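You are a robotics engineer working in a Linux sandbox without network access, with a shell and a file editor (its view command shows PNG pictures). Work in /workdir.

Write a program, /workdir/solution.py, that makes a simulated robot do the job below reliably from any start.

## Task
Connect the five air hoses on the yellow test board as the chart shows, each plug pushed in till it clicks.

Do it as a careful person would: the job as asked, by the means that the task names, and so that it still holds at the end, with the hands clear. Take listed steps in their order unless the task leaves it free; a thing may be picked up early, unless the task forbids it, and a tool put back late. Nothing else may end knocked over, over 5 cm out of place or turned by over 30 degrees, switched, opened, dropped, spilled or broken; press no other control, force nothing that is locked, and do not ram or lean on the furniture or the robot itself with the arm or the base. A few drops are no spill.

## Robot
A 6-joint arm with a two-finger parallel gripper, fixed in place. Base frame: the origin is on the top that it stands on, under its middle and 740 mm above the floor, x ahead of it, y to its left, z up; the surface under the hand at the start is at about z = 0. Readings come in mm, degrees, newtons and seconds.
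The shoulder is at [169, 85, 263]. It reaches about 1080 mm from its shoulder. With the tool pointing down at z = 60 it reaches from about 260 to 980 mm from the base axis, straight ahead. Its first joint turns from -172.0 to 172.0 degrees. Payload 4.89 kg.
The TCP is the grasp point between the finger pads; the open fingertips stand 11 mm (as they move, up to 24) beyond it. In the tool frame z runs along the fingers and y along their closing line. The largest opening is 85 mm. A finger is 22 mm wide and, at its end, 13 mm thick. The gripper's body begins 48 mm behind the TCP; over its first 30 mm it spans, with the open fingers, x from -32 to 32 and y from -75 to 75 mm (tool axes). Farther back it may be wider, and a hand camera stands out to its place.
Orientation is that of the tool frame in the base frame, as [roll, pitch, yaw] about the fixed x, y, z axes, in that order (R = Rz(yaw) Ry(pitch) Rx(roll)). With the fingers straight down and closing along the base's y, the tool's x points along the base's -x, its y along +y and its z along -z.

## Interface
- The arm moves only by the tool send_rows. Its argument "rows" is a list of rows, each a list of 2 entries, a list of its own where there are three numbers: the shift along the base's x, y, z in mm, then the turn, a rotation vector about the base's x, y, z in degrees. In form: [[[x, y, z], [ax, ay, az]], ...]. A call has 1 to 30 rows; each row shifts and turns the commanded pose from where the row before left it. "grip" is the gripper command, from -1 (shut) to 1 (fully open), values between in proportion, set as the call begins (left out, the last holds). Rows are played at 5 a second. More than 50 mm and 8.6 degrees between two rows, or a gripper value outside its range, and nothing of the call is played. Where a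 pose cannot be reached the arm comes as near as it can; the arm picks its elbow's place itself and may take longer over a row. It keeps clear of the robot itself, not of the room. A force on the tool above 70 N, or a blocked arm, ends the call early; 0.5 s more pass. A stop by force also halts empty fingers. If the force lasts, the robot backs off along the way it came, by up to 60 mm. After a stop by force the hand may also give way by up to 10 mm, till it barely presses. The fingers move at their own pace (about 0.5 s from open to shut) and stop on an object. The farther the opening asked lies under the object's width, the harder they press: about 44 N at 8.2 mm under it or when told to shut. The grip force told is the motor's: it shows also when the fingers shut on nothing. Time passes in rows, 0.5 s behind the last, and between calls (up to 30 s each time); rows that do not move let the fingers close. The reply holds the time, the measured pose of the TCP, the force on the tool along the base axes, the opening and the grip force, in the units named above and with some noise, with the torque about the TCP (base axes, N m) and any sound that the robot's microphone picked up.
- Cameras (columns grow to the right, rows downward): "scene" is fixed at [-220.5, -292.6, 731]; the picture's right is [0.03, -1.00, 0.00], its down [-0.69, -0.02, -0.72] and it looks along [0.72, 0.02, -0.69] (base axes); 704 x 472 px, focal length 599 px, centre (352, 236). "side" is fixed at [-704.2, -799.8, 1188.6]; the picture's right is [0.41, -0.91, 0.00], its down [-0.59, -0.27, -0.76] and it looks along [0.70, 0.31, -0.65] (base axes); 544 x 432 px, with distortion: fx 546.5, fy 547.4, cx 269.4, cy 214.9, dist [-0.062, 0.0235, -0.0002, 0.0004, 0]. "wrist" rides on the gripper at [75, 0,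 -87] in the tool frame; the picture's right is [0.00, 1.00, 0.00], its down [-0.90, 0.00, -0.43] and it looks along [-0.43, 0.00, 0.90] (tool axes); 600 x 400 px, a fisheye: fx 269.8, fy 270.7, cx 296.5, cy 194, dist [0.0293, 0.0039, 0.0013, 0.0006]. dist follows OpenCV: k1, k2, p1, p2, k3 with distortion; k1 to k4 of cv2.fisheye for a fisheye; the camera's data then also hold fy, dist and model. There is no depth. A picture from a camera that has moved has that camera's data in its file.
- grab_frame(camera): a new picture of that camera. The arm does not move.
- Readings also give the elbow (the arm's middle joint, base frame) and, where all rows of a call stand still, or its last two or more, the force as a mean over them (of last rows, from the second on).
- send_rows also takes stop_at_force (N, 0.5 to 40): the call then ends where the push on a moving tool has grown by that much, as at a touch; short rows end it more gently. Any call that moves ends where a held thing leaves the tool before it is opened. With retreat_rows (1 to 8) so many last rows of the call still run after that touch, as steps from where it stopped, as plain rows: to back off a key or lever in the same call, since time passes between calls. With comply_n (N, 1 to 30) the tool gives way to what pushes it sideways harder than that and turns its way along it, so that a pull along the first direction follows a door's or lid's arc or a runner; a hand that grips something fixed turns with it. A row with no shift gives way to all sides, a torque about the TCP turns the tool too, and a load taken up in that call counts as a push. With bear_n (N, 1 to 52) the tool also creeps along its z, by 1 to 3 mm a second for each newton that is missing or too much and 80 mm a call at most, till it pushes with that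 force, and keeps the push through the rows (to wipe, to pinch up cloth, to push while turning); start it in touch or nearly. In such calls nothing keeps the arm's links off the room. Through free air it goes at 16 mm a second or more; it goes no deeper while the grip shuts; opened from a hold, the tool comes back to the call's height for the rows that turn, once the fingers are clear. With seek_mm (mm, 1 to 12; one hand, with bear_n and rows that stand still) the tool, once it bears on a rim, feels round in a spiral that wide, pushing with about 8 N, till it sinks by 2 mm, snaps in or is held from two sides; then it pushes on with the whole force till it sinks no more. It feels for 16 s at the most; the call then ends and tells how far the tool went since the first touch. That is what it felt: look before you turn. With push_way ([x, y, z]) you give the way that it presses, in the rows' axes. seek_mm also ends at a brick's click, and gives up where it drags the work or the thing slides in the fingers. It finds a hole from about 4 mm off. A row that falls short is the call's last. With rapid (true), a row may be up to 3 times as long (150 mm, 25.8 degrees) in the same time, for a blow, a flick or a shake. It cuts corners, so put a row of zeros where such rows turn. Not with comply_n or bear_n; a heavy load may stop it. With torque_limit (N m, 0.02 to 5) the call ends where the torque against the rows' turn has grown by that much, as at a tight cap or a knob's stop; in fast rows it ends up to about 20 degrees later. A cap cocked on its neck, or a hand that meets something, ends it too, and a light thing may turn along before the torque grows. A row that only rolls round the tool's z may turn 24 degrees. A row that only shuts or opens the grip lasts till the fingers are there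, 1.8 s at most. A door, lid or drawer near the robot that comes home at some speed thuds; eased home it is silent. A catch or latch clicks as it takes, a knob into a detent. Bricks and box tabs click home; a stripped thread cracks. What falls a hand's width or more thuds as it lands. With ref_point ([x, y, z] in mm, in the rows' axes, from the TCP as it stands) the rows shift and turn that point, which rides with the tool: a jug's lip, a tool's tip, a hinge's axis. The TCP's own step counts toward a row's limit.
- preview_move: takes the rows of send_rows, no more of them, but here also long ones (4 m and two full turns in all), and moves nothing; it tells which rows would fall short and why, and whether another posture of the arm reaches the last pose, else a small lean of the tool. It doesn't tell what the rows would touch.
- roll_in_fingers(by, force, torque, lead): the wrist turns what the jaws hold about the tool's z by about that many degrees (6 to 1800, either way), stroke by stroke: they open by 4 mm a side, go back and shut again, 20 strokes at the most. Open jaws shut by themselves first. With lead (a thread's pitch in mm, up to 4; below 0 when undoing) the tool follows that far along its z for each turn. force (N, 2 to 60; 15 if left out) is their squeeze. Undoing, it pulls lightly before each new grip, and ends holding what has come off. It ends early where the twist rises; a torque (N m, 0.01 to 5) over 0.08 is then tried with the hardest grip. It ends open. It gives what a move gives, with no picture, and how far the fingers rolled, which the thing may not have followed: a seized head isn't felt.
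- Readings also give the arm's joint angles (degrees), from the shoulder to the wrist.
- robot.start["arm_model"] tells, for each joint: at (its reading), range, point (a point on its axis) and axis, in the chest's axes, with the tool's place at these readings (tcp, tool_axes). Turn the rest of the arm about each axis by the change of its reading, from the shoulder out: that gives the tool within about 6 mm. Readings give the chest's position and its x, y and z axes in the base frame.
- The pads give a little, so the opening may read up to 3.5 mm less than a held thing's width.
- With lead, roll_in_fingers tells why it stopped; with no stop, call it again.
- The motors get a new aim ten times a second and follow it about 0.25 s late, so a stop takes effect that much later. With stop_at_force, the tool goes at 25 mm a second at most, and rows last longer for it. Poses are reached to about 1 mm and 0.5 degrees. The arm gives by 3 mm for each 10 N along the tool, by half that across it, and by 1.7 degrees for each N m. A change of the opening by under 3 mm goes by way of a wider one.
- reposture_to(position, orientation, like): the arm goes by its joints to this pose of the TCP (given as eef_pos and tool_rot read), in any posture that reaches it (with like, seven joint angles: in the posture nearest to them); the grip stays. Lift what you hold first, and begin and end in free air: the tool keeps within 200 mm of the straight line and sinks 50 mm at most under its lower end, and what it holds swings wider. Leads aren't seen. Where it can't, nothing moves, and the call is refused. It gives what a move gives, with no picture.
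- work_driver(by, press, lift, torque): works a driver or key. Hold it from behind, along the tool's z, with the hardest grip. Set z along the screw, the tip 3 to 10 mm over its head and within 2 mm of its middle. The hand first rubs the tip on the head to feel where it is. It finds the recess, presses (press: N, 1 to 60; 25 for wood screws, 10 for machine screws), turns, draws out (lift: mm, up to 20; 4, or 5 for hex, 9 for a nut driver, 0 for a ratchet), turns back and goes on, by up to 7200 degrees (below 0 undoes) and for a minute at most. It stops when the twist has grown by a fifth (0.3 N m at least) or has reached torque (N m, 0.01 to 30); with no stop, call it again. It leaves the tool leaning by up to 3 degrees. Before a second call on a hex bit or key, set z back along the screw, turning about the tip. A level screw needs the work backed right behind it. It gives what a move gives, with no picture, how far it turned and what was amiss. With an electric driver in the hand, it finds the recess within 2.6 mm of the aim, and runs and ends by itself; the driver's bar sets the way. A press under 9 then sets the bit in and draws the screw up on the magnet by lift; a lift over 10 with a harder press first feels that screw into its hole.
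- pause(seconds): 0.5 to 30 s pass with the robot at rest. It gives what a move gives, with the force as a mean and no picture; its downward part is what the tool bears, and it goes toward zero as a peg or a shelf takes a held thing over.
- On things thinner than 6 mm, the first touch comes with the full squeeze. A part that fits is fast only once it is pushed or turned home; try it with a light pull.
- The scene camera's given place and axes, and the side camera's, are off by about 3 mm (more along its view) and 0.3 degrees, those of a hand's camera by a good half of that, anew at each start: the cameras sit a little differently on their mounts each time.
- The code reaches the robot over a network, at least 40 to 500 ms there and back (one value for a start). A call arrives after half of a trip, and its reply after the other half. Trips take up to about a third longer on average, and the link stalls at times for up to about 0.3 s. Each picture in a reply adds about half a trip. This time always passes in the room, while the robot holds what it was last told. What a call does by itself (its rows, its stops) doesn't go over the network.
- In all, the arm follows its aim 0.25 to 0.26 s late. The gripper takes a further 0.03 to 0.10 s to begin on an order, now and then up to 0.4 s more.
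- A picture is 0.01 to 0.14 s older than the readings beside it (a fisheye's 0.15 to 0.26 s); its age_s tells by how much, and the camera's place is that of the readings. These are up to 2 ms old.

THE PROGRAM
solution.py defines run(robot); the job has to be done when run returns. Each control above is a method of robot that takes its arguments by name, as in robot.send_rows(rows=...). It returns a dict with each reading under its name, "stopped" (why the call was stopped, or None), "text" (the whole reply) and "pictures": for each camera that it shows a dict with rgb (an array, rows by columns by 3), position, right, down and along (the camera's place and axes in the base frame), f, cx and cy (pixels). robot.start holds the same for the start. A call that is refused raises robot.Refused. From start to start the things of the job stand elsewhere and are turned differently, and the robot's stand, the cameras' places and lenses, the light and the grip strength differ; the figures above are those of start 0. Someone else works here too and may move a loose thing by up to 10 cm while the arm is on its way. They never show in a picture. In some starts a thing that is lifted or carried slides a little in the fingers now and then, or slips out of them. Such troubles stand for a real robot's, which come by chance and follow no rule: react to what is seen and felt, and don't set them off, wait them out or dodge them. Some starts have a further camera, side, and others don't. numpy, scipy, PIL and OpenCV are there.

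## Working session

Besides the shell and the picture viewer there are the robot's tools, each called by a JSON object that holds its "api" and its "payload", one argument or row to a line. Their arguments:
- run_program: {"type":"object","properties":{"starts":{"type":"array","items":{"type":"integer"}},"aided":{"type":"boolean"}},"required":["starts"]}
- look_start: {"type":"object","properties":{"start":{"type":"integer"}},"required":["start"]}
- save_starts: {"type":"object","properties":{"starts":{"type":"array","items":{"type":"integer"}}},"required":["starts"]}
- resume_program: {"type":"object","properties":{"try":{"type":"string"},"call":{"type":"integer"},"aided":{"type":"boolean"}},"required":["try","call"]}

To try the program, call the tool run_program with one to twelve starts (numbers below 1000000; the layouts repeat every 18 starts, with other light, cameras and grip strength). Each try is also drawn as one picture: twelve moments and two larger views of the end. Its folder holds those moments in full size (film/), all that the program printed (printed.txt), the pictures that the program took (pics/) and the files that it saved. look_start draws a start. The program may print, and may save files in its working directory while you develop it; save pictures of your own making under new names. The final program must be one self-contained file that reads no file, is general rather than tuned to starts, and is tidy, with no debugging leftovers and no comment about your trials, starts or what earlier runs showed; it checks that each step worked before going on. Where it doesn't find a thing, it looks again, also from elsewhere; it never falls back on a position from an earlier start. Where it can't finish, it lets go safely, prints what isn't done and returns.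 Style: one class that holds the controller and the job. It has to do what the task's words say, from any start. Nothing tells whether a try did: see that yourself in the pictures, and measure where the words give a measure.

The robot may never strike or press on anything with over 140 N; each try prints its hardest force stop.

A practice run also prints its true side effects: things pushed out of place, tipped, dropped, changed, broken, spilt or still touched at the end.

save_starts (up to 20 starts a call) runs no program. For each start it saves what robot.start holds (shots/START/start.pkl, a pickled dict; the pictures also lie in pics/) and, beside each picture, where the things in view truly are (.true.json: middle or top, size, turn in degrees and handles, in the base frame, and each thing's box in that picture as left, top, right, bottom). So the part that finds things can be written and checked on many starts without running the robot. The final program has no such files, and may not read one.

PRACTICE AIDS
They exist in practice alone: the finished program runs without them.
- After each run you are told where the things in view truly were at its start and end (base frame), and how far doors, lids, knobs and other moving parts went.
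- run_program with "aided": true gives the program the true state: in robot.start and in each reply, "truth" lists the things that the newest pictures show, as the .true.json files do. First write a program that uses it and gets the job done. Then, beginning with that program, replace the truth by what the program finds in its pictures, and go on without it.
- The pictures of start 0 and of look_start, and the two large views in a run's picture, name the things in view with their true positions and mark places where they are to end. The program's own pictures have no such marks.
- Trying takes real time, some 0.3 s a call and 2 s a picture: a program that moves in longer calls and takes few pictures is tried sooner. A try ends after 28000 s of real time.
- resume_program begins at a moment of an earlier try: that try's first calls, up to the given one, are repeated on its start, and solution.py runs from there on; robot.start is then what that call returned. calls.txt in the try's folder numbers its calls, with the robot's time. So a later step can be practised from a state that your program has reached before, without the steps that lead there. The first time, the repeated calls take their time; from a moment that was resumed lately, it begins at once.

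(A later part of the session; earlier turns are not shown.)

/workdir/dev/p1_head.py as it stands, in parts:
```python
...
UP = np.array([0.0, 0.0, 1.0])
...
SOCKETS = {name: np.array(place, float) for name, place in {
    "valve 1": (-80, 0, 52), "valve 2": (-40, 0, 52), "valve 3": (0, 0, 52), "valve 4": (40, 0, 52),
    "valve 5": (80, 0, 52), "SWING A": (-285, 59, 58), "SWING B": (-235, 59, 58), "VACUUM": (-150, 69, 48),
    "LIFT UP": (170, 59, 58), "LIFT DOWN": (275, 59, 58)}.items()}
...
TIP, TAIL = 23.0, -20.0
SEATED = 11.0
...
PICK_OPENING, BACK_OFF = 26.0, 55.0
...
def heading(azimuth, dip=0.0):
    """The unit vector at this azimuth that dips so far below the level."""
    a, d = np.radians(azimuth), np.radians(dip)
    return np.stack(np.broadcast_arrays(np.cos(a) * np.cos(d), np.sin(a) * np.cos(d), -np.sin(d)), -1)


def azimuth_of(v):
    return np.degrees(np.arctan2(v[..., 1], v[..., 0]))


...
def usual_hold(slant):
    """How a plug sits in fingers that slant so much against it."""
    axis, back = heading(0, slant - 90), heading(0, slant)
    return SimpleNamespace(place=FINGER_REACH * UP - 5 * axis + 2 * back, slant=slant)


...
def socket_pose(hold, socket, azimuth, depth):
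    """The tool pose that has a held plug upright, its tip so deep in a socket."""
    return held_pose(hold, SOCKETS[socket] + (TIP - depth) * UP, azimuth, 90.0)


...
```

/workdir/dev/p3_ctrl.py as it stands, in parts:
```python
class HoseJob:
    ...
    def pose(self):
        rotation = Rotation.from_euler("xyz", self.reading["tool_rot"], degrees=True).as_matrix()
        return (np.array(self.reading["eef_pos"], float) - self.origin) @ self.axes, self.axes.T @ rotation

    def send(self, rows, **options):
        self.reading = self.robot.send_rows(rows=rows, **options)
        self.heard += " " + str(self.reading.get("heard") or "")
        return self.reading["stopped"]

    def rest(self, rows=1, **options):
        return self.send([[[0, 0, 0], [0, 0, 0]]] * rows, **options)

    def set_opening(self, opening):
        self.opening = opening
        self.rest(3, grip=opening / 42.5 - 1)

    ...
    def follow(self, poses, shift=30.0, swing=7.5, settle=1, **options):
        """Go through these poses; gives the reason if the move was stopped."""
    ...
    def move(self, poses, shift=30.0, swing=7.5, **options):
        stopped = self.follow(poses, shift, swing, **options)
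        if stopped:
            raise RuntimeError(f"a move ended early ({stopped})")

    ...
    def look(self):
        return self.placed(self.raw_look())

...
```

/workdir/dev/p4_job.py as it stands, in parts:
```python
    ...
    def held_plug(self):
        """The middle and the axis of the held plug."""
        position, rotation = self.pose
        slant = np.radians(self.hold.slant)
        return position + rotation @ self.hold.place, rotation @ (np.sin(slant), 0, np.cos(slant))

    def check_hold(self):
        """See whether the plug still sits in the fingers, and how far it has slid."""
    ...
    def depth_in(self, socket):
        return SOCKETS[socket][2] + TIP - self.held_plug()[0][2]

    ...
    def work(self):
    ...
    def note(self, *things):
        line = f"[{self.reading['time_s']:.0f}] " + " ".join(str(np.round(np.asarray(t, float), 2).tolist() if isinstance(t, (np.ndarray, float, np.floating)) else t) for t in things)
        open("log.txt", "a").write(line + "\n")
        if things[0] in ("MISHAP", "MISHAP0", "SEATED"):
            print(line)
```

```bash
cd /workdir/dev; sed -n 1,300p p4_job.py
```

```text
    def survey(self):
        """Three views of the table in front of the board, and one of the board."""
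        stations = [((-140, -110, 0), -70), ((10, -110, 0), 30), ((0, 10, 30), -70), ((150, -110, 0), -70)]
        views = []
        for target, back in stations[::1 if self.pose[0][0] < 0 else -1]:
            self.look_at(target, [(side, back, height) for height in (340, 385) for side in (0, -60, 60)],
                         (270, 250, 290))
            views.append(self.look())
        if self.table_edge is None:
            self.table_edge = find_table_edge(views)
        self.keep("survey", views=views)
        return views

    def close_views(self, place, azimuth):
        """Two views of a plug from close by, if possible from either side of the azimuth in which it points."""
        heights, alongs, sides = spread((175, 230, 290), (50, 0, -60, 110), (90, -90, 45, -45, 0, 150, -150))
        offsets = np.outer(sides, heading(azimuth + 90)) + np.outer(alongs, heading(azimuth)) + np.outer(heights, UP)
        costs = (heights - 175) / 8 + np.abs(alongs - 40) / 25 + np.abs(np.abs(sides) - 90) / 30
        views = []
        for _ in range(2):
            self.look_at(place, offsets, azimuth + np.array([0, 20, -20, 45, -45, 90, -90]), costs)
            views.append(self.look())
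            apart = np.degrees(np.arccos(np.clip(-unit(offsets) @ sight_line(views[0], place), -1, 1)))
            costs = costs + np.maximum(50 - apart, 0) ** 2 / 40
        return views

    # Taking a plug

    def grasp_choices(self, centre, azimuth, dip, sequel):
        """Ways to take a plug by its body, the fingers slanting along it from behind, and what they cost.

        The sequel gives, for each slant, the stances from which the plug could then be pushed in.
        """
        slants, lifts, skews = spread(SLANTS, (-2, 0, 1, 1.5, 2, 3, 4.5, 6), (0, 8, -8, 16, -16))
        axes = heading(azimuth + skews, dip)
        rotations = tool_axes(azimuth + skews, 90 - slants - dip)
        ends = centre + 5 * axes + lifts[:, None] * heading(azimuth + skews, dip - 90)
        positions = ends - FINGER_REACH * rotations[:, :, 2]
        costs, joints = self.pose_costs(positions, rotations, tips=0.2, body=6.0)
        costs += self.pose_costs(positions - BACK_OFF * rotations[:, :, 2], rotations)[0] / 2
        costs += ((slants - SLANTS[0]) / 6) ** 2 + (lifts + 2) ** 2 / 6 + (skews / 6) ** 2
        for slant, stances in sequel.items():
            winding = np.maximum(np.abs(stances.rolls - joints[slants == slant, 5:]) - stances.free_roll, 0)
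            costs[slants == slant] += (stances.costs + winding).min(1)
        return costs, positions, rotations, axes

    def plan_grasp(self, plug, views, sequel, like=False):
        """The best way to take a plug that keeps the fingers off the other hoses."""
        azimuth, dip = plug.angles[:2]
        centre = plug.centre
        if centre[2] < 11.5 and abs(dip) < 9:
            centre, dip = np.r_[centre[:2], BODY_HALF[2]], 0.0
        costs, positions, rotations, axes = self.grasp_choices(centre, azimuth, dip, sequel)
        costs += 25 * sum(np.linalg.norm(centre - place) < 12 for place in self.refused)
        if like:
            costs[np.abs(self.posture(positions, rotations)[0][:, 5] - self.reading["joint angles"][-1]) > 40] = np.inf
        fingers = positions[:, None] + finger_points(PICK_OPENING, 3.0) @ rotations.transpose(0, 2, 1)
        touches = {other: touched_volume(views, other, centre, fingers) for other in PLAN if other != plug.colour}
        total = costs + 3 * np.sqrt(sum(touches.values()))
        without = {other: (costs + 3 * np.sqrt(sum(touches.values()) - count)).min() for other, count in touches.items()}
        best = int(np.argmin(total))
        return SimpleNamespace(plug=plug, centre=centre, axis=axes[best], pose=(positions[best], rotations[best]),
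                               cost=total[best], without=without, touches={other: int(n[best]) for other, n in touches.items() if n[best]})

    def take(self, colour, place, azimuth, sequel):
        """Look at the plug near this place from close by, once more on the way in, and grasp it."""
        for _ in range(3):
            views = self.close_views(place, azimuth)
            plugs = [plug for plug in find_plugs(views, colour) if np.linalg.norm(plug.centre - place) < 110]
            if not plugs:
                self.keep("lost", views=views, colour=colour, place=place)
                break
            plug = min(plugs, key=lambda plug: np.linalg.norm(plug.centre - place))
            place, azimuth = plug.centre, plug.angles[0]
            bow = self.bows.pop(colour, None)
            grasp = self.plan_grasp(plug, views, sequel)
            if bow is not None:
                self.bows[colour] = bow
            if grasp.cost == np.inf:
                self.keep("lost", views=views, colour=colour, place=place)
                break
            position, rotation = grasp.pose
            self.travel([(position - BACK_OFF * rotation[:, 2], rotation)])
            views.append(self.look())
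            plug = fit_plug(views, colour, plug.centre, plug.angles)
            self.tell(plug)
            self.keep("take", plug=plug, views=views)
            if plug and plug.sound and np.linalg.norm(plug.centre - place) < 4:
                self.bows.pop(colour, None)
                grasp = self.plan_grasp(plug, views, sequel, like=True)
                self.note("grasp", grasp.cost, grasp.touches)
                if grasp.cost == np.inf:
                    break
                return self.close_on(colour, grasp.centre, grasp.axis, grasp.pose)
        self.refused.append(place)
        raise RuntimeError(f"the {colour} plug could not be made out or reached")

    def close_on(self, colour, centre, axis, pose):
        """Slide the open fingers over a plug's body, feeling for things in the way, and shut them."""
        position, rotation = pose
        self.move([(position - 20 * rotation[:, 2], rotation)], 15.0, settle=2)
        if self.follow([pose], 3.0, stop_at_force=5.0):
            self.note("touch", (self.pose[0] - position) @ rotation)
            self.move([(self.pose[0] - 1.0 * rotation[:, 2], rotation)])
        if (position - self.pose[0]) @ rotation[:, 2] < 5:
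            self.rest(4, grip=-1.0)
        if not 11 < self.reading["opening"] < (17 if centre[2] < 9 else 20.5):
            self.note("closed", self.reading["opening"], (self.pose[0] - position) @ rotation)
            self.refused.append(centre)
            raise RuntimeError(f"the fingers did not get the {colour} plug")
        position, rotation = self.pose
        self.opening = self.reading["opening"]
        self.hold = SimpleNamespace(colour=colour, place=(centre - position) @ rotation * (1, 0, 1), far_end=None,
                                    slant=np.degrees(np.arctan2(axis @ rotation[:, 0], axis @ rotation[:, 2])))
        self.note("hold", self.reading["opening"], self.reading["grasp_force"], self.hold.place, self.hold.slant)

    def grip_seated(self, socket):
        """Grasp the plug that stands in a socket."""
        colour = self.seated.pop(socket)
        bow = self.bows.pop(colour)
        hold = usual_hold(SLANTS[0])
        stances = self.stances(hold, socket, azimuth_of(bow[len(bow) // 2] - SOCKETS[socket]))
        position, rotation = socket_pose(hold, socket, stances.azimuths[stances.costs.argmin()], TIP - SEATED - 2)
        try:
            self.bows[colour] = bow[4:-4]
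            self.travel([(position - BACK_OFF * rotation[:, 2], rotation)])
            self.close_on(colour, SOCKETS[socket] + SEATED * UP, -UP, (position, rotation))
        finally:
            self.seated[socket], self.bows[colour] = colour, bow

    def held_plug(self):
        """The middle and the axis of the held plug."""
        position, rotation = self.pose
        slant = np.radians(self.hold.slant)
        return position + rotation @ self.hold.place, rotation @ (np.sin(slant), 0, np.cos(slant))

    def check_hold(self):
        """See whether the plug still sits in the fingers, and how far it has slid."""
        view = self.look()
        centre, axis = self.held_plug()
        shift, score = body_shift(view, self.hold.colour, centre, axis)
        self.keep("hold", views=[view], pose=self.pose, hold=self.hold)
        self.tell(SimpleNamespace(colour=self.hold.colour, centre=centre, axis=axis, angles=np.array([azimuth_of(self.pose[1][:, 0]), 90, 0]), errors=[self.reading["opening"]], grow=shift, stub=score))
        if score < 0.25 or abs(shift) > 9:
            raise RuntimeError(f"the {self.hold.colour} plug sits badly in the fingers")
        self.hold.place = self.hold.place + shift * axis @ self.pose[1]

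    def release(self):
        """Open the fingers and draw them back."""
        self.hold = None
        self.set_opening(PICK_OPENING)
        position, rotation = self.pose
        self.move([(position - BACK_OFF * rotation[:, 2], rotation)], 12.0)

    # Carrying

    def steer(self, stages):
        """The cheapest smooth way for the held plug through one choice of each stage, or None.

        A stage gives for each choice the plug's middle, the hand's azimuth, the plug's dip and a cost.
        """
        usual_step = np.array([10.0, 10.0, 12.0, 20.0, 20.0, 28.0])
        position, rotation = self.pose
        lifted = (position + 35 * UP, rotation)
        total, before, trail = np.zeros(1), self.posture(lifted[0][None], rotation[None])[0], []
        for centres, azimuths, dips, costs in stages:
            positions, rotations = held_pose(self.hold, centres, azimuths, dips)
            more, joints = self.pose_costs(positions, rotations, tips=2.0, opening=self.opening)
            effort = cdist(joints / usual_step, before / usual_step, "sqeuclidean")
            ways = np.where(effort < 9, total + effort, np.inf)
            trail.append((positions, rotations, ways.argmin(1)))
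            total, before = ways.min(1) + costs + more, joints
            if total.min() == np.inf:
                self.note("steer fails at", len(trail), len(stages))
                return None
        way, choice = [], total.argmin()
        for positions, rotations, earlier in trail[::-1]:
            way.insert(0, (positions[choice], rotations[choice]))
            choice = earlier[choice]
        self.note("steer", total.min(), [round(azimuth_of(r[:, 0]) % 360) for _, r in way], self.path_cost([lifted] + way, 5.0))
        return [lifted] + way if self.path_cost([lifted] + way, 5.0) < np.inf else None

    def carry(self, way):
        self.move(way[:1], 10.0, settle=0)
        self.move(way[1:], 18.0, 6.0, settle=2)

    def edge_risk(self, places):
        return np.maximum(self.table_edge + 100 - places[..., 1], 0) / 20

    def hanging_stages(self, spot, facing):
        """Peel the held hose up from over its far end, carry it hanging, and set that end down on a spot."""
        centre, axis = self.held_plug()
        first_dip = np.degrees(np.arcsin(-axis[2]))
        far_end = np.clip(self.hold.far_end, (-260, self.table_edge + 80, 0), (330, 40, 0))
        azimuths, heights, nods, dx, dy = spread(range(0, 360, 15), (345, 310), (0, -15, 15), (0, -70, 70), (0, 50, -40))
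        strays = (345 - heights) / 35 + np.abs(nods) / 15 + np.hypot(dx, dy) / 50
        stages = []
        for rise, along in zip((0.25, 0.45, 0.65, 0.85) + (1.0,) * 8, (0.0,) * 4 + tuple(np.linspace(0, 1, 8))):
            under = far_end + along * (spot - far_end) + np.stack([dx, dy, 0 * dx], 1)
            centres = centre + rise * (hanging_place(under, azimuths, heights) - centre)
            askew = (1 - rise) * (wrap(azimuths - azimuth_of(centre - far_end)) / 30) ** 2
            stages.append((centres, azimuths, first_dip + rise * (HANG_DIP + nods - first_dip),
                           strays + askew + self.edge_risk(centres) + self.edge_risk(under)))
        swings, nods = spread(range(-60, 61, 15), (0, -15, 15))
        for height in (300.0, 245.0):
            stages.append((hanging_place(spot, facing + swings, height), facing + swings, HANG_DIP + nods,
                           (swings / 25) ** 2 + np.abs(nods) / 8))
        return stages

    def landing_stages(self, socket, bearing):
        """With the free end of the held hose on the table: stand the plug up, turn, and come over a socket."""
        facing = bearing + 180
        start, goal = hanging_place(landing_spot(socket, bearing), facing, 245.0), SOCKETS[socket] + 70 * UP
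        swings, nods, sides, rises = spread(range(-165, 166, 15), (0, -15, -30), (0, 50, -50, 100, -100), (0, -25, 35))
        stages = []
        for t in (0.2, 0.4, 0.6, 0.8, 1.0):
            strays = (1 - t) * np.outer(sides, heading(facing + 90)) + np.outer(rises, UP) * (t < 1)
            costs = (1 - t) ** 2 * (swings / 25) ** 2 + np.abs(nods) / 15 + np.linalg.norm(strays, axis=1) / 30
            stages.append((start + t * (goal - start) + strays, facing + swings,
                           np.interp(t, (0, 0.4), (HANG_DIP, 90)) + nods, costs + crowding(facing + swings, bearing)))
        return stages + [self.socket_stage(socket, self.first_stances(self.hold, socket, bearing))]

    @staticmethod
    def socket_stage(socket, stances):
        return SOCKETS[socket] + (TIP + 18) * UP, stances.azimuths, 90.0, stances.costs

    def round_stages(self, anchor, goal, last_dip):
        """Swing the held plug round the front of its hose's seated end, to over a place."""
        centre, axis = self.held_plug()
        bearings = [wrap(azimuth_of(place - anchor) + 90) - 90 for place in (centre, goal)]
        radii = [np.linalg.norm((place - anchor)[:2]) for place in (centre, goal)]
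        dips = np.degrees(np.arcsin(-axis[2])), last_dip
        swings, nods, bulges, heights = spread(range(-170, 171, 10), (0, -15, -30), (0, -40, 30), (125, 170))
        stages = []
        for t in np.linspace(0, 1, 9)[1:]:
            bearing = np.interp(t, (0, 1), bearings)
            radius = np.minimum(np.interp(t, (0, 1), radii) + bulges * np.sin(np.pi * t), 265)
            centres = anchor * (1, 1, 0) + np.outer(radius, heading(bearing)) + np.outer(heights, UP)
            costs = (swings / 90) ** 2 + np.abs(nods) / 15 + np.abs(bulges) / 40 + (heights - 125) / 45
            stages.append((centres, bearing + swings, np.interp(t, (0, 0.8), dips) + nods,
                           costs + crowding(bearing + swings, bearing + 180)))
        return stages

    def lay_down(self, views, others):
        """Lay the held hose along the board where it is least in the way of the other hoses and their plugs."""
        lanes = []
        for x, y, facing in product(range(-140, 261, 50), np.arange(self.table_edge + 70, -90, 15.0), (180, 168, 192, 20)):
            line = np.array([x, y, 4.0]) + np.linspace(-185, 185, 75)[:, None] * heading(facing)
            if line[:, 1].min() < self.table_edge + 55 or line[:, 1].max() > -80:
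                continue
            ends = held_pose(self.hold, np.array([hanging_place(line[0], facing, 300.0), line[-1] + 16 * UP]), facing,
                             np.array([HANG_DIP, 0.0]))
            cost = self.pose_costs(*ends, tips=2.0)[0].sum() + 2 * self.edge_risk(line).mean()
            if cost < np.inf:
                strip = line[:, None] + np.linspace(-24, 24, 13)[:, None] * heading(facing + 90)
                cover = sum(presence(views, other, strip) for other in PLAN if other != self.hold.colour)
                cost += 40 * cover.mean() + 30 * cover[-8:].mean()
                cost += sum(np.maximum(45 - np.linalg.norm(line - place, axis=1).min(), 0) / 5 for place in others)
                lanes.append((cost, line[0], facing))
        for cost, spot, facing in sorted(lanes, key=lambda lane: lane[0])[:20:4]:
            self.note("lane", cost, spot, facing)
            swings = np.array([0.0, 10, -10, 20, -20])
            way = self.steer(self.hanging_stages(spot, facing) + [
                (spot + reach * heading(facing) + height * UP, facing + swings, dip, np.abs(swings) / 10)
                for reach, height, dip in ((235, 190, 36), (310, 130, 25), (345, 70, 12), (370, 16, 0))])
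            if way:
                self.hold.far_end = spot
                self.carry(way)
                self.film()
                return self.release()
        raise RuntimeError("no room to lay the hose down")

    # Plugging in

    def stances(self, hold, socket, trailing=None):
        """The sides from which the hand may push a plug into a socket, with their costs and wrist rolls."""
        azimuths = np.arange(130.0, 411.0, 10.0)
        positions, rotations = socket_pose(hold, socket, azimuths, TIP - SEATED)
        costs, joints = self.pose_costs(positions, rotations, tips=-5.0, body=4.0, opening=2 * BODY_HALF[1])
        costs += self.pose_costs(positions + 40 * UP, rotations, tips=3.0)[0] / 2
        costs += self.pose_costs(positions - BACK_OFF * rotations[:, :, 2], rotations, tips=3.0)[0] / 2
        costs += np.abs(azimuths - 270) / 40 + (0 if trailing is None else crowding(azimuths, trailing))
        return SimpleNamespace(azimuths=azimuths, costs=costs, rolls=joints[:, 5], free_roll=120.0)

    def first_stances(self, hold, socket, bearing):
        """Stances for a hose's first plug; turning the plug far would drag the free end round with it."""
        stances = self.stances(hold, socket, bearing)
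        stances.costs += np.maximum(np.abs(wrap(stances.azimuths - bearing - 180)) - 60, 0) ** 2 / 300
        return stances

    def first_sequel(self, colour):
        """For each slant, the handiest stance at either socket of a loose hose, which may turn freely on the way."""
        return {slant: SimpleNamespace(rolls=0.0, free_roll=360.0, costs=min(
            self.stances(usual_hold(slant), socket).costs.min() for socket in PLAN[colour])) for slant in SLANTS}

    def second_sequel(self, first, second):
        trailing = azimuth_of(SOCKETS[first] - SOCKETS[second])
        return {slant: self.stances(usual_hold(slant), second, trailing) for slant in SLANTS}
```

```bash
cd /workdir/dev; sed -n 300,600p p4_job.py; cat t_main.py ev.sh o10.py
```

```text
    def plan_landings(self, views):
        """Sockets for the held plug, with bearings on which the other plug can await its turn; the best first."""
        colour = self.hold.colour
        plans = []
        for first, second in (PLAN[colour], PLAN[colour][::-1]):
            sequel = self.second_sequel(first, second)
            for bearing in np.arange(195.0, 346.0, 10.0):
                spot = landing_spot(first, bearing)
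                if not self.table_edge + 60 < spot[1] < -95:
                    continue
                stances = self.first_stances(self.hold, first, bearing)
                swings = np.arange(-60.0, 61.0, 15.0)
                facings = bearing + 180 + swings
                hangs, joints = self.pose_costs(*held_pose(self.hold, hanging_place(spot, facings, 280.0), facings, HANG_DIP))
                costs = (hangs + (swings / 20) ** 2)[:, None] + stances.costs
                costs += np.maximum(np.abs(stances.rolls - joints[:, 5:]) - stances.free_roll, 0)
                cost = costs.min()
                if cost == np.inf:
                    continue
                drift = 0.15 * wrap(stances.azimuths[costs.min(0).argmin()] - bearing - 180)
                for stray in drift + np.array([0, 10, -10]):
                    place = landing_spot(first, bearing + stray) + 18 * UP
                    cost += min(self.grasp_choices(place, bearing + stray, 42.0, sequel)[0].min(), 150) / 3
                spot = landing_spot(first, bearing + drift)
                around = level_grid((-36, 37), (-36, 37), 4, 3) + spot
                cost += 20 * sum(presence(views, other, around).mean() for other in PLAN if other != colour)
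                plans.append((cost + 2 * self.edge_risk(spot) + max(spot[1] + 130, 0) / 10, first, bearing, drift))
        return sorted(plans)

    def depth_in(self, socket):
        return SOCKETS[socket][2] + TIP - self.held_plug()[0][2]

    def press_home(self, socket):
        """Push the held plug on down till the force rises; tells whether it has clicked."""
        if "snap" not in self.heard:
            position, rotation = self.pose
            stopped = self.follow([(position - (19 - self.depth_in(socket)) * UP, rotation)], 1.0, stop_at_force=14.0)
            self.note("press", bool(stopped), self.depth_in(socket), self.reading["force"], self.heard.split())
        return "snap" in self.heard

    def push_in(self, socket):
        """Push the held plug into the socket under it till it clicks, and let go of it."""
        azimuth = azimuth_of(self.pose[1][:, 0])
        for search in (6, 10):
            self.check_hold()
            self.move([socket_pose(self.hold, socket, azimuth, -5.0)], 5.0, settle=2)
            self.listen()
            stopped = self.follow([socket_pose(self.hold, socket, azimuth, 6.0)], 1.5, stop_at_force=4.0)
            self.note("push", bool(stopped), self.depth_in(socket), (self.held_plug()[0] - SOCKETS[socket])[:2], self.reading["force"], self.heard.split())
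            if stopped and self.depth_in(socket) < 4.5:
                self.rest(5, bear_n=14, seek_mm=search, push_way=[0, 0, -1])
                self.note("seek", self.reading["stopped"][17:50], self.depth_in(socket), (self.held_plug()[0] - SOCKETS[socket])[:2], self.heard.split())
            if self.depth_in(socket) > 3 and self.press_home(socket) or "snap" in self.heard:
                self.seated[socket] = self.hold.colour
                self.release()
                return
            self.move([(self.pose[0] + 22 * UP, self.pose[1])], 5.0)
            self.move([socket_pose(self.hold, socket, azimuth, -18.0)], 5.0, settle=2)
        raise RuntimeError(f"the plug did not click into {socket}")

    def listen(self):
        """Begin to listen afresh; a plug that was heard to pop out calls for a check of all."""
        self.doubt |= "pop" in self.heard
        self.heard = ""

    # The job

    def seated_ends(self, colour):
        return [socket for socket in PLAN[colour] if socket in self.seated]

    def plug_first(self, views):
        """Carry the held hose to one of its sockets, set the free end down in front, and push the held plug in."""
        colour = self.hold.colour
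        worst = 150 if self.shifted.count(colour) else 60 + 40 * (colour in ("green", "orange"))
        for cost, socket, bearing, drift in [plan for plan in self.plan_landings(views) if plan[0] < worst][:6]:
            spot = landing_spot(socket, bearing)
            self.note("landing", cost, socket, bearing, drift)
            way = self.steer(self.hanging_stages(spot, bearing + 180) + self.landing_stages(socket, bearing))
            if way:
                self.hold.far_end = spot
                self.carry(way)
                self.film()
                self.expect_free_end(colour, socket, bearing + drift)
                return self.push_in(socket)
        self.note("MISHAP0", "regrasp", [round(p[0]) for p in self.plan_landings(views)[:3]])
        self.shifted.append(colour)
        self.lay_down(views, [])

    def expect_free_end(self, colour, socket, bearing):
        self.landings[colour] = bearing
        self.bows[colour] = hose_bow(socket, landing_spot(socket, bearing) + 18 * UP, heading(bearing, 42))[:-3]

    def begin_hose(self):
        """Connect one end of the next hose, or first move a hose that is in the way of that."""
        views = self.survey()
        loose = [colour for colour in PLAN if not self.seated_ends(colour)]
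        ready = [colour for colour in loose if not set(COMES_AFTER[colour]) & set(loose)]
        sequels = {colour: self.first_sequel(colour) if colour in ready else {} for colour in loose}
        plugs = [plug for colour in loose for plug in find_plugs(views, colour)]
        grasps = sorted((self.plan_grasp(plug, views, sequels[plug.colour]) for plug in plugs), key=lambda grasp: grasp.cost)
        self.note("grasps", *[f"{g.plug.colour}{g.centre.round().astype(int).tolist()}={g.cost:.0f}{''.join(c[0] for c in g.touches)}" for g in grasps])
        grasps = [grasp for grasp in grasps if grasp.cost < np.inf]
        across = [colour for colour in loose if colour != "yellow" and length_on_board(views, colour) > 55]
        movable = [grasp for grasp in grasps if self.shifted.count(grasp.plug.colour) < 2]
        wanted = [grasp for grasp in grasps if grasp.plug.colour in ready and set(across) <= {grasp.plug.colour}]
        if not wanted:
            aside = [grasp for grasp in movable if grasp.plug.colour in across] or movable
        else:
            aside = [grasp for grasp in movable if grasp.cost < wanted[0].cost - 12 and any(
                other.without.get(grasp.plug.colour, np.inf) < wanted[0].cost - 18 for other in wanted)]
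        choices = aside or wanted or [grasp for grasp in grasps if grasp.plug.colour in ready]
        if not choices:
            raise RuntimeError("no plug can be taken")
        plug = choices[0].plug
        self.note("CHOSE", plug.colour, "aside" if aside else "", across)
        self.take(plug.colour, plug.centre, plug.angles[0], {} if aside else sequels[plug.colour])
        twins = [other.centre for other in plugs if other.colour == plug.colour and other is not plug]
        self.hold.far_end = twins[0] if len(twins) == 1 else plug.centre - 360 * heading(plug.angles[0])
        if aside:
            self.shifted.append(plug.colour)
            self.lay_down(views, [other.centre for other in plugs if other.colour != plug.colour])
        else:
            self.plug_first(views)

    def find_free_end(self, colour, socket):
        """Where the free plug of a hose with one end in this socket rests, and its azimuth; or None."""
        mouth = SOCKETS[socket]
        if colour in self.landings:
            bearing = self.landings[colour]
            spot = landing_spot(socket, bearing)
            self.look_at(spot, [back * heading(bearing) + height * UP for height in (320, 370) for back in (0, -60, -120)],
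                         bearing + np.array([0, 20, -20, 45, -45, 90, -90]))
            view = self.look()
            places = [view.position + ray * (view.position[2] - 18) / -ray[2] for ray in body_rays(view, colour)]
            places = [place for place in places if np.linalg.norm(place - spot) < 130 and place[1] < -50]
            if len(places) == 1:
                self.note("landed", places[0] - spot, azimuth_of(places[0] - mouth) % 360, np.linalg.norm((places[0] - mouth)[:2]))
                return places[0], azimuth_of(places[0] - mouth)
        views = self.survey()
        for plug in find_plugs(views, colour):
            if self.plan_grasp(plug, views, {}).cost < 45:
                return plug.centre, plug.angles[0]
        return None

    def finish_hose(self, colour):
        """Connect the free end of a hose; if it can't be had where it lies, unplug the hose and begin anew."""
        first, second = sorted(PLAN[colour], key=lambda socket: socket not in self.seated)
        self.expect_free_end(colour, first, self.landings[colour])
        self.tries[colour] += 1
        found = self.find_free_end(colour, first) if self.tries[colour] % 4 else None
        if not found:
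            self.grip_seated(first)
            self.hold.far_end = landing_spot(first, self.landings[colour])
            self.move([(self.pose[0] + 25 * UP, self.pose[1])], 3.0)
            del self.seated[first], self.bows[colour]
            self.heard = ""
            self.tries[colour] = 0
            return self.plug_first([])
        place, azimuth = found
        self.bows.pop(colour, None)
        sequel = self.second_sequel(first, second)
        self.expect_free_end(colour, first, azimuth_of(place - SOCKETS[first]))
        self.take(colour, place, azimuth, sequel)
        stances = self.stances(self.hold, second, azimuth_of(SOCKETS[first] - SOCKETS[second]))
        way = self.steer(self.round_stages(SOCKETS[first], SOCKETS[second], 90.0) + [self.socket_stage(second, stances)])
        if not way:
            raise RuntimeError(f"no clear way to {second}")
        self.carry(way)
        self.push_in(second)
        self.bows[colour] = hose_bow(first, SOCKETS[second] + SEATED * UP, -UP)
        self.film()

    def inspect(self):
        """Look at all plugs that should be seated; press down those that stand high and note those that are out."""
        self.listen()
        self.doubt = False
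        views = []
        for x in (-215, -110, 20, 200):
            self.look_at((x, 30, 60), [(side, back, height) for height, back in ((140, -230), (190, -230), (260, -180))
                                       for side in (0, 50, -50, -110)], (270, 290, 250, 230))
            views.append(self.look())
        self.keep("inspect", views=views)
        for socket, colour in list(self.seated.items()):
            centre = SOCKETS[socket] + SEATED * UP
            sights = np.array([body_shift(view, colour, centre, -UP) for view in views
                               if sample(view, view.free, centre) > 0.9 and np.linalg.norm(view.position - centre) < 400])
            self.note("inspect", socket, sights.round(1))

    def put_down(self):
        """Put the held plug back on the table."""
        colour = self.hold.colour
        if not self.seated_ends(colour):
            self.bows.pop(colour, None)
            return self.lay_down([], [])
        socket, = self.seated_ends(colour)
        bearing = self.landings[colour]
        spot = landing_spot(socket, bearing)
        swings = np.arange(-30.0, 31.0, 10.0)
        way = self.steer(self.round_stages(SOCKETS[socket], spot, 42.0) + [
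            (spot + height * UP, bearing + swings, 42.0, np.abs(swings) / 10) for height in (70, 24)])
        if way:
            self.carry(way)
        self.expect_free_end(colour, socket, bearing)

    def recover(self):
        """After a mishap: put down what is still held, open the fingers and draw back."""
        try:
            if self.hold and self.reading["opening"] > 9 and self.held_plug()[0][2] > 30:
                self.put_down()
        except RuntimeError as trouble:
            print(f"A hose could not be put down as planned: {trouble}")
        self.hold = None
        self.set_opening(PICK_OPENING)
        position, rotation = self.pose
        self.follow([(position - BACK_OFF * rotation[:, 2], rotation)], 12.0)

    def work(self):
        self.locate_board()
        mishaps = 0
        while mishaps < 3:
            ends = {colour: len(self.seated_ends(colour)) for colour in PLAN}
            try:
                if 1 in ends.values():
                    self.finish_hose(min(ends, key=lambda colour: ends[colour] != 1))
                elif 0 in ends.values():
                    self.begin_hose()
                else:
                    self.inspect()
                    break
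            except RuntimeError as trouble:
                mishaps += 1
                self.note("MISHAP", str(trouble)[:120])
                self.film()
                self.recover()
        self.note("SEATED", len(self.seated), "mishaps", mishaps)

    # DEV
    def film(self):
        self.robot.grab_frame(camera="scene")

    def keep(self, tag, **things):
        import pickle, gzip
        if "views" in things:
            things["views"] = [SimpleNamespace(**{**vars(v), "colours": {}, "rgb": np.round(v.rgb / self.balance * 255).astype(np.uint8), "free": v.free > 0.5}) for v in things["views"]]
        state = {k: v for k, v in vars(self).items() if k not in ("robot", "log")}
        state["reading"] = {k: v for k, v in self.reading.items() if k != "pictures"}
        pickle.dump((things, state), gzip.open(f"k{self.reading['time_s']:04.0f}_{tag}.pkl", "wb", 1))

    def tell(self, plug):
        if plug is None:
            return self.note("plug None")
        off = None
        if self.truth:
            T = [(np.array(t["centre"]) - self.origin) @ self.axes for t in self.truth if t["name"] == plug.colour + " hose plug"]
            H = [(np.array(c) - self.origin) @ self.axes for t in self.truth if t["name"] == plug.colour + " air hose" for c in t["corners"]]
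            if T:
                q = min(T, key=lambda q: np.linalg.norm(q - plug.centre))
                A = plug_axes(*plug.angles[:2], 0)
                off = (q - plug.centre) @ A - (2.5, 0, 0)
                if H:
                    d = unit(q - min(H, key=lambda h: np.linalg.norm(h - q))) @ A
                    off = np.r_[off, np.degrees(d[1:])]
        self.note(" plug", plug.centre.round(1), plug.angles.round(), np.array(plug.errors), plug.grow, plug.stub, "true off", None if off is None else off.round(1))

    def note(self, *things):
        line = f"[{self.reading['time_s']:.0f}] " + " ".join(str(np.round(np.asarray(t, float), 2).tolist() if isinstance(t, (np.ndarray, float, np.floating)) else t) for t in things)
        open("log.txt", "a").write(line + "\n")
        if things[0] in ("MISHAP", "MISHAP0", "SEATED"):
            print(line)


def run(robot):
    HoseJob(robot).work()
# ev.sh RUN FROM TO
awk -v a=$2 -v b=$3 '{t=substr($1,2,length($1)-2)+0} t>=a && t<=b' /workdir/runs/$1/log.txt | cut -c1-${4:-200}
from viz import *
for run in sys.argv[1:]:
  for f in sorted(glob.glob(f'../runs/{run}/k*hold.pkl')):
    t,s=load(f); h=t.hold; P,R=t.pose
    c=P+R@h.place
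    T=[x for x in s['truth'] if x['name']==h.colour+' hose plug']
    x=min(T,key=lambda x:np.linalg.norm((np.array(x['centre'])-s['origin'])@s['axes']-c))
    q=(np.array(x['centre'])-s['origin'])@s['axes']-c; az=azimuth_of(R[:,0])
    print(f[8:-9],h.colour,'open',s['reading']['opening'],'az %.0f'%az,'toward hand %.1f side %.1f down %.1f'%(q@heading(az),q@heading(az+90),-q[2]-2.5),'tilt',x['tilt'],'yaw rel %.0f'%wrap(x['yaw']-azimuth_of(s['axes'][:,0])-az),h.place.round(1))
```

```bash
cd /workdir/runs; grep -h -E "push|seek|press|MISHAP|hold " 014_start1/log.txt | cut -c1-170; cd ../dev; python3 o10.py 014_start1 | cut -c1-150
```

```text
[55] hold 14.4 22.8 [-3.53, 0.0, 21.63] 41.9
[80] push True -0.7 [0.2, 0.18] [0.0, -0.6, 0.9] []
[86] seek  it sank and bears again, or is h 6.38 [-1.3, -0.37] []
[88] press True 8.16 [0.9, -1.2, -3.0] []
[95] push True 0.25 [0.12, 0.12] [0.3, 0.8, -0.9] []
[100] seek  it sank and bears again, or is h 11.52 [0.69, -0.31] ['snap']
[125] hold 14.0 22.4 [-1.41, -0.0, 18.88] 34.94
[139] push True 2.26 [0.33, 0.65] [0.6, 0.2, -1.2] []
[150] seek  it sank and bears again, or is h 11.24 [0.94, 0.4] ['snap']
[183] hold 13.9 22.8 [-4.84, 0.0, 21.69] 42.3
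[205] push True 2.79 [0.74, 0.18] [0.4, -0.3, -1.8] []
[209] seek  it sank and bears again, or is h 10.9 [-0.39, -0.6] ['snap']
[240] hold 20.0 22.8 [-2.89, -0.0, 20.24] 35.1
[256] push True -0.98 [0.42, -0.01] [-0.5, -0.6, 0.2] []
[262] seek  it sank and bears again, or is h 8.85 [-1.61, 1.38] []
[264] press True 11.1 [-0.5, -0.4, 0.9] ['snap']
[304] hold 14.0 23.0 [-3.83, -0.0, 22.18] 49.1
[330] push True 0.31 [0.34, 0.55] [-0.2, 1.0, 0.3] []
[335] seek  it sank and bears again, or is h 11.19 [0.18, -0.4] ['snap']
[373] hold 13.9 22.8 [-1.58, 0.0, 19.03] 42.23
[391] push True 0.43 [-0.25, -0.31] [0.6, -0.4, 1.3] []
[396] seek  it sank and bears again, or is h 7.48 [-0.05, -4.29] []
[398] press True 7.51 [-0.4, -1.3, 1.4] []
[405] push True -0.46 [-0.26, 0.28] [0.0, 0.3, 1.0] []
[409] seek  it sank and bears again, or is h 7.27 [-1.84, -3.53] []
[410] press True 7.27 [0.2, -1.0, 1.4] []
[414] MISHAP the plug did not click into SWING B
[464] hold 13.9 23.0 [-2.12, -0.0, 19.58] 41.94
[481] push True -1.22 [0.36, -0.39] [0.4, -0.1, 0.9] []
[488] seek  it sank and bears again, or is h 6.05 [0.76, 2.6] []
[489] press True 6.45 [0.7, 0.7, -1.3] []
[496] push True -1.35 [0.4, 0.04] [-1.0, 0.8, 0.1] []
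[502] seek  it sank and bears again, or is h 6.35 [0.68, 1.62] []
[504] press True 7.85 [-0.6, -1.1, -4.1] []
[507] MISHAP the plug did not click into SWING B
[557] hold 14.0 22.5 [-3.06, 0.0, 19.84] 42.2
[575] push True -0.89 [-0.05, -0.76] [0.2, 0.3, 0.8] []
[580] seek  it sank and bears again, or is h 8.5 [0.71, 1.2] []
[582] press True 10.73 [-0.4, 0.0, 0.5] ['snap']
[619] hold 14.5 23.3 [-4.45, 0.0, 22.92] 48.8
[644] push True 3.53 [-0.66, -0.43] [-0.4, -1.2, -0.8] []
[654] seek  it sank and bears again, or is h 11.45 [-0.25, -0.54] ['snap']
[679] hold 13.9 22.9 [-1.62, -0.0, 18.71] 41.7
[696] push True 2.56 [-0.01, 0.78] [-0.2, 0.3, -0.9] []
[703] seek  it sank and bears again, or is h 10.6 [0.28, -0.45] ['snap']
[740] hold 14.1 23.0 [-4.84, -0.0, 22.31] 41.8
[759] MISHAP the blue plug sits badly in the fingers
014_start1/k0076 yellow open 14.4 az 0 toward hand -0.1 side 0.2 down -0.0 tilt 6 yaw rel 180 [-3.5  0.  21.6]
014_start1/k0091 yellow open 14.4 az 0 toward hand -0.2 side 0.3 down 1.2 tilt 5 yaw rel 180 [-4.4  0.  20.7]
014_start1/k0135 yellow open 14.0 az -100 toward hand 1.8 side 0.0 down -0.8 tilt 0 yaw rel -1 [-1.4 -0.  18.9]
014_start1/k0201 green open 13.9 az -140 toward hand -0.1 side 0.5 down -0.5 tilt 3 yaw rel 180 [-4.8  0.  21.7]
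014_start1/k0252 green open 20.0 az -40 toward hand 1.1 side 0.4 down 0.3 tilt 5 yaw rel -50 [-2.9 -0.  20.2]
014_start1/k0326 orange open 14.0 az -100 toward hand -0.1 side 0.3 down -1.1 tilt 5 yaw rel -180 [-3.8 -0.  22.2]
014_start1/k0387 orange open 13.9 az -100 toward hand 3.3 side -0.2 down 2.7 tilt 18 yaw rel -90 [-1.6  0.  19. ]
014_start1/k0401 orange open 13.9 az -100 toward hand 3.0 side -0.2 down 1.1 tilt 18 yaw rel -90 [-0.7 -0.  20. ]
014_start1/k0477 orange open 13.9 az -101 toward hand 0.8 side -0.3 down -0.5 tilt 8 yaw rel -90 [-2.1 -0.  19.6]
014_start1/k0493 orange open 13.9 az -101 toward hand 0.9 side -0.2 down 1.5 tilt 8 yaw rel -90 [-2.9  0.  18.7]
014_start1/k0571 orange open 14.0 az -100 toward hand 0.9 side 0.2 down -1.3 tilt 7 yaw rel -90 [-3.1  0.  19.8]
014_start1/k0640 red open 14.0 az 10 toward hand 0.6 side -0.0 down 1.8 tilt 4 yaw rel 1 [-4.5  0.  22.9]
014_start1/k0691 red open 13.9 az -70 toward hand 0.1 side -0.6 down -0.9 tilt 3 yaw rel -180 [-1.6 -0.  18.7]
014_start1/k0759 blue open 14.1 az -0 toward hand 0.1 side 0.4 down 0.1 tilt 1 yaw rel 0 [-4.8 -0.  22.3]
```

```bash
cd /workdir/runs; grep -h -E "push|seek|press|MISHAP" 014_start3/log.txt 014_start10/log.txt| cut -c1-170; cd ../dev; python3 o10.py 014_start3 014_start10 | cut -c1-150
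```

```text
[80] push True -2.06 [0.49, -1.11] [0.3, -0.3, 1.2] []
[84] seek  it sank and bears again, or is h 9.23 [0.6, 0.81] ['snap']
[124] push True -0.26 [-0.06, 0.39] [-1.9, 0.2, -0.5] []
[127] seek  it sank and bears again, or is h 10.35 [0.16, -0.3] ['snap']
[186] push True -0.81 [0.14, -0.78] [-0.3, 0.1, 0.8] []
[193] seek  it sank and bears again, or is h 6.91 [-2.22, -7.13] []
[195] press True 6.95 [0.2, 0.8, 1.3] []
[202] push True -0.78 [-0.71, -0.31] [0.4, -0.3, 1.2] []
[209] seek  it sank and bears again, or is h 6.97 [-3.86, -5.97] []
[211] press True 6.91 [0.9, 0.0, 0.8] []
[214] MISHAP the plug did not click into valve 1
[290] push True 3.86 [0.25, 1.15] [0.3, 1.2, -3.8] []
[298] seek  it sank and bears again, or is h 7.65 [-0.34, 0.03] []
[300] press True 7.72 [-0.9, 0.4, 0.6] []
[308] push True 3.61 [0.41, 1.08] [-0.3, -1.2, -1.2] []
[316] seek  it sank and bears again, or is h 8.81 [0.2, 0.73] []
[319] press True 11.25 [-1.6, 1.5, 0.1] ['snap']
[357] push True -0.66 [-0.43, 1.35] [-1.7, 1.4, -0.4] []
[363] seek  it sank and bears again, or is h 9.76 [0.07, 0.31] ['snap']
[430] push True -0.67 [0.4, 0.24] [-1.3, 0.7, 0.4] []
[435] seek  it sank and bears again, or is h 11.18 [0.42, 1.55] ['snap']
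[474] push True 0.52 [0.87, -0.32] [2.3, 1.0, 0.6] []
[479] seek  it sank and bears again, or is h 10.56 [1.1, -2.24] ['snap']
[577] MISHAP a move ended early (stopped in row 3: the held thing left the tool; the commanded pose is now the measured one)
[649] push True 0.93 [0.16, 1.16] [-2.7, 3.2, -0.8] []
[653] seek  it sank and bears again, or is h 11.32 [0.35, 0.98] ['snap']
[707] push True -0.65 [0.24, 0.06] [-4.7, 0.8, -0.3] []
[711] seek  it sank and bears again, or is h 9.91 [1.17, 1.61] ['snap']
[753] push True 1.3 [0.05, 1.23] [-0.3, -0.3, -0.5] []
[761] seek  it sank and bears again, or is h 10.7 [0.31, 1.21] ['snap']
[774] MISHAP no plug can be taken
[56] MISHAP0 regrasp [61, 62, 72]
[139] push True 3.58 [-0.74, -0.29] [0.1, -0.5, -3.6] []
[148] seek  it sank and bears again, or is h 8.8 [-1.49, -0.35] ['snap']
[182] push True -0.73 [0.43, 0.17] [-0.6, 0.2, 1.5] []
[185] seek  it sank and bears again, or is h 10.21 [-0.38, 0.08] ['snap']
[244] push True 3.14 [-0.68, -0.22] [0.2, 0.3, -2.6] []
[254] seek  it sank and bears again, or is h 10.21 [-0.08, -0.48] ['snap']
[290] push True -1.21 [-2.25, -0.47] [-1.1, -0.9, 0.6] []
[296] seek  it sank and bears again, or is h 10.15 [-2.92, -3.48] ['snap']
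[356] push True -0.4 [-0.06, -0.18] [-3.5, -1.9, 0.3] []
[360] seek  it sank and bears again, or is h 10.24 [-1.75, -0.11] ['snap']
[397] push True 0.11 [-0.07, 2.03] [-0.1, 3.2, 1.9] []
[401] seek  it sank and bears again, or is h 10.42 [-0.27, 2.04] ['snap']
[452] push True 0.49 [-0.23, -0.1] [0.8, -1.1, -0.4] []
[456] seek  it sank and bears again, or is h 10.52 [-1.28, -0.64] ['snap']
[510] push True -2.35 [0.72, 0.38] [0.4, -0.3, 0.7] []
[516] seek  it sank and bears again, or is h 5.78 [2.28, 4.41] []
[518] press True 5.79 [0.2, -0.2, 0.7] []
[524] push True -2.43 [0.55, 1.08] [-0.2, -0.5, 0.5] []
[529] seek  it sank and bears again, or is h 5.66 [-0.33, 5.1] []
[531] press True 5.68 [0.1, -0.3, 2.2] []
[534] MISHAP the plug did not click into SWING A
[594] push True -2.58 [0.43, -0.88] [-0.2, 0.2, 1.3] []
[599] seek  it sank and bears again, or is h 2.66 [-0.26, 2.6] []
[605] push True -2.42 [-0.1, 0.01] [0.3, 1.1, 0.6] []
[614] seek  it sank and bears again, or is h 2.7 [0.58, 1.95] []
[616] MISHAP the plug did not click into SWING A
[676] push True 0.64 [-0.75, -0.5] [0.0, -3.3, 0.5] []
[679] seek  it sank and bears again, or is h 8.83 [-0.96, -1.31] []
[681] press True 10.94 [-0.7, 0.3, -1.4] ['snap']
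[735] push True -0.03 [-0.3, 0.16] [-0.5, -3.2, 0.6] []
[738] seek  it sank and bears again, or is h 10.57 [-1.0, -1.36] ['snap']
[793] push True 3.0 [-0.5, 0.64] [-0.4, -1.3, -3.1] []
[804] seek  it sank and bears again, or is h 10.71 [0.22, -2.57] ['snap']
014_start3/k0076 yellow open 13.8 az 160 toward hand 0.7 side 0.1 down -1.2 tilt 1 yaw rel -179 [-5.1 -0.  21.8]
014_start3/k0120 yellow open 14.0 az -90 toward hand -1.3 side -0.2 down -1.4 tilt 2 yaw rel 0 [-1.7  0.  18.9]
014_start3/k0182 green open 13.9 az -120 toward hand 1.1 side 0.4 down -0.5 tilt 10 yaw rel -180 [-4.4  0.  21.7]
014_start3/k0198 green open 13.9 az -120 toward hand 0.7 side -0.1 down -0.3 tilt 10 yaw rel -180 [-4.8 -0.  21.2]
014_start3/k0286 green open 14.1 az -120 toward hand 1.1 side -0.1 down -1.0 tilt 4 yaw rel -180 [-4.4  0.  21.9]
014_start3/k0303 green open 14.1 az -120 toward hand 1.6 side 0.3 down -0.2 tilt 3 yaw rel -180 [-4.4 -0.  21.9]
014_start3/k0354 green open 13.9 az -60 toward hand -0.5 side -0.1 down -1.2 tilt 5 yaw rel 0 [-3.4 -0.  22.4]
014_start3/k0426 orange open 14.2 az -100 toward hand 1.1 side 0.6 down -0.4 tilt 4 yaw rel -1 [-3.5  0.  22.2]
014_start3/k0471 orange open 19.1 az -80 toward hand -0.2 side 0.2 down -1.3 tilt 3 yaw rel 119 [-4.7  0.  21.9]
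014_start3/k0645 red open 14.0 az -130 toward hand 0.7 side 0.0 down -0.1 tilt 1 yaw rel 0 [-3.8 -0.  21.8]
014_start3/k0703 red open 13.9 az 20 toward hand -1.0 side 0.4 down -0.3 tilt 3 yaw rel 0 [-0.4 -0.  21. ]
014_start3/k0749 red open 14.0 az -70 toward hand 0.2 side -0.7 down -1.1 tilt 2 yaw rel 179 [-2.   0.  18.8]
014_start10/k0135 red open 13.8 az 150 toward hand 0.4 side 0.2 down -0.3 tilt 2 yaw rel 0 [-5.7  0.  21.7]
014_start10/k0178 red open 14.1 az -90 toward hand 0.8 side -0.4 down -0.9 tilt 2 yaw rel -180 [-2.4 -0.  21.5]
014_start10/k0240 blue open 14.1 az -70 toward hand 0.1 side 0.0 down -0.2 tilt 1 yaw rel -180 [-4.1 -0.  21.2]
014_start10/k0287 blue open 14.2 az -120 toward hand -2.3 side -0.1 down -0.7 tilt 2 yaw rel 0 [-1.9  0.  18.4]
014_start10/k0353 yellow open 14.0 az -180 toward hand -0.1 side -0.1 down -1.2 tilt 0 yaw rel -1 [-6.7  0.  22.4]
014_start10/k0393 yellow open 14.2 az -100 toward hand 1.5 side 0.4 down -1.4 tilt 2 yaw rel -179 [-5.9  0.  22.6]
014_start10/k0448 green open 13.8 az -150 toward hand -0.1 side 0.1 down 0.0 tilt 0 yaw rel -179 [-5.9  0.  29. ]
014_start10/k0507 green open 14.3 az -90 toward hand -4.4 side -0.5 down -0.5 tilt 1 yaw rel 0 [-2.2  0.  20. ]
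014_start10/k0521 green open 14.3 az -90 toward hand -5.1 side 0.4 down 2.4 tilt 1 yaw rel 0 [-3.9 -0.  18.1]
014_start10/k0590 green open 14.5 az -110 toward hand -1.3 side -0.1 down 1.6 tilt 15 yaw rel -92 [-1.5 -0.  19.7]
014_start10/k0602 green open 13.9 az -111 toward hand -2.3 side -0.2 down 2.4 tilt 15 yaw rel -90 [-2. -0. 19.]
014_start10/k0672 green open 14.0 az -100 toward hand 0.3 side -0.3 down 0.6 tilt 2 yaw rel -91 [-6.4  0.  22.1]
014_start10/k0731 orange open 14.2 az -110 toward hand -0.3 side 0.3 down 0.6 tilt 0 yaw rel 180 [-3.9 -0.  23.7]
014_start10/k0789 orange open 18.9 az -90 toward hand 0.4 side -0.1 down -2.2 tilt 4 yaw rel -60 [-3.5 -0.  19.6]
```

```bash
cd /workdir/dev; cat build.sh; cat > t_exp.py <<'EOF'


class Exp(HoseJob):
    def feel_tip(self, socket, azimuth):
        position, rotation = socket_pose(self.hold, socket, azimuth, 4.0)
        touches = []
        for side in (1, -1):
            start = position + 21 * side * heading(azimuth)
            self.move([(start + 14 * UP, rotation), (start, rotation)], 5.0, settle=3)
            stopped = self.follow([(position, rotation)], 0.6, stop_at_force=1.5)
            touches.append((self.pose[0] - position) @ heading(azimuth))
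            self.note("  touch", side, bool(stopped), touches[-1], self.reading["force"])
            self.move([(self.pose[0] + 2 * side * heading(azimuth), rotation), (self.pose[0] + 14 * UP + 2 * side * heading(azimuth), rotation)], 5.0)
        return -np.mean(touches)

    def where(self, socket):
        az = azimuth_of(self.pose[1][:, 0])
        off = self.held_plug()[0] - SOCKETS[socket]
        return np.array([self.depth_in(socket), off @ heading(az), off @ heading(az + 90)])

    def push_in(self, socket):
        azimuth = azimuth_of(self.pose[1][:, 0])
        self.check_hold()
        for dslant, dx in [(0, 0), (0, 0), (8, 0), (-8, 0), (14, 0), (0, 4.5), (0, -4.5), (18, 3), (-12, 0), (5, 0), (0, 0)]:
            self.note("CASE", dslant, dx, self.hold.place, self.hold.slant)
            self.hold.slant -= dslant
            position, rotation = socket_pose(self.hold, socket, azimuth, -12.0)
            self.hold.place = self.hold.place - dx * heading(azimuth) @ rotation
            self.move([socket_pose(self.hold, socket, azimuth, -12.0)], 5.0, settle=2)
            e = self.feel_tip(socket, azimuth)
            self.note("  e", e, "expected", dx + 20 * np.sin(np.radians(dslant)))
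            aim = lambda d: (socket_pose(self.hold, socket, azimuth, d)[0] - e * heading(azimuth), rotation)
            self.move([aim(-5.0)], 5.0, settle=2)
            self.heard = ""
            stopped = self.follow([aim(6.0)], 1.5, stop_at_force=4.0)
            self.note("  push", bool(stopped), self.where(socket))
            self.rest(5, bear_n=16, seek_mm=3, push_way=[0, 0, -1])
            self.note("  seek", self.reading["stopped"], self.where(socket), self.reading["force"], self.heard.split())
            way = np.sign(e) * heading(azimuth) @ self.axes.T
            for stroke in [1] * int(abs(e) / 1.5 + 1.5) + [-1] * int(abs(e) / 1.5 + 3.5):
                if "snap" in self.heard:
                    break
                self.send([[(0.5 * stroke * way).tolist(), [0, 0, 0]]] * 3 + [[[0, 0, 0], [0, 0, 0]]] * 2, bear_n=16, push_way=[0, 0, -1])
                self.note("  wiggle", stroke, self.where(socket), self.axes.T @ self.reading["force"], self.heard.split())
            self.rest(5, bear_n=16, push_way=[0, 0, -1])
            self.note("  bear", self.where(socket), self.axes.T @ self.reading["force"], self.heard.split())
            self.look()
            T = min((t for t in self.truth if t["name"] == self.hold.colour + " hose plug"), key=lambda t: np.linalg.norm((np.array(t["centre"]) - self.origin) @ self.axes - SOCKETS[socket]))
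            self.note("  truth", (np.array(T["centre"]) - self.origin) @ self.axes - SOCKETS[socket], T["tilt"])
            if "snap" in self.heard:
                self.move([(self.pose[0] + 1.5 * UP, rotation)], 1.0, settle=2)
                self.set_opening(PICK_OPENING)
                hold = usual_hold(42.0)
                self.move([socket_pose(hold, socket, azimuth, TIP - SEATED)], 2.0, 3.0, settle=2)
                self.rest(4, grip=-1.0)
                self.opening = self.reading["opening"]
                position, rotation = self.pose
                self.hold.place, self.hold.slant = (SOCKETS[socket] + SEATED * UP - position) @ rotation, 42.0
                self.heard = ""
                for k in range(14):
                    self.send([[[0, 0, 0.35], [0, 0, 0]]] * 2 + [[[0, 0, 0], [0, 0, 0]]] * 3)
                    if dslant == 0 and dx == 0:
                        self.note("  pull", self.where(socket), self.reading["force"], self.heard.split())
                    if "pop" in self.heard:
                        break
            else:
                self.hold.slant += dslant
            self.move([(self.pose[0] + 22 * UP, self.pose[1])], 5.0)
            self.check_hold()
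        raise SystemExit


def run(robot):
    try:
        Exp(robot).work()
    except SystemExit:
        pass
EOF
cat p1_head.py p2_vision.py p3_ctrl.py p4_job.py t_exp.py > ../solution.py; python3 -c "import ast;ast.parse(open('../solution.py').read())"
```

```text
cd /workdir/dev; cat p1_head.py p2_vision.py p3_ctrl.py p4_job.py ${1:-t_main.py} > ../solution.py; python3 -m pyflakes ../solution.py 2>/dev/null; python3 -c "import ast;ast.parse(open('../solution.py').read())"
```

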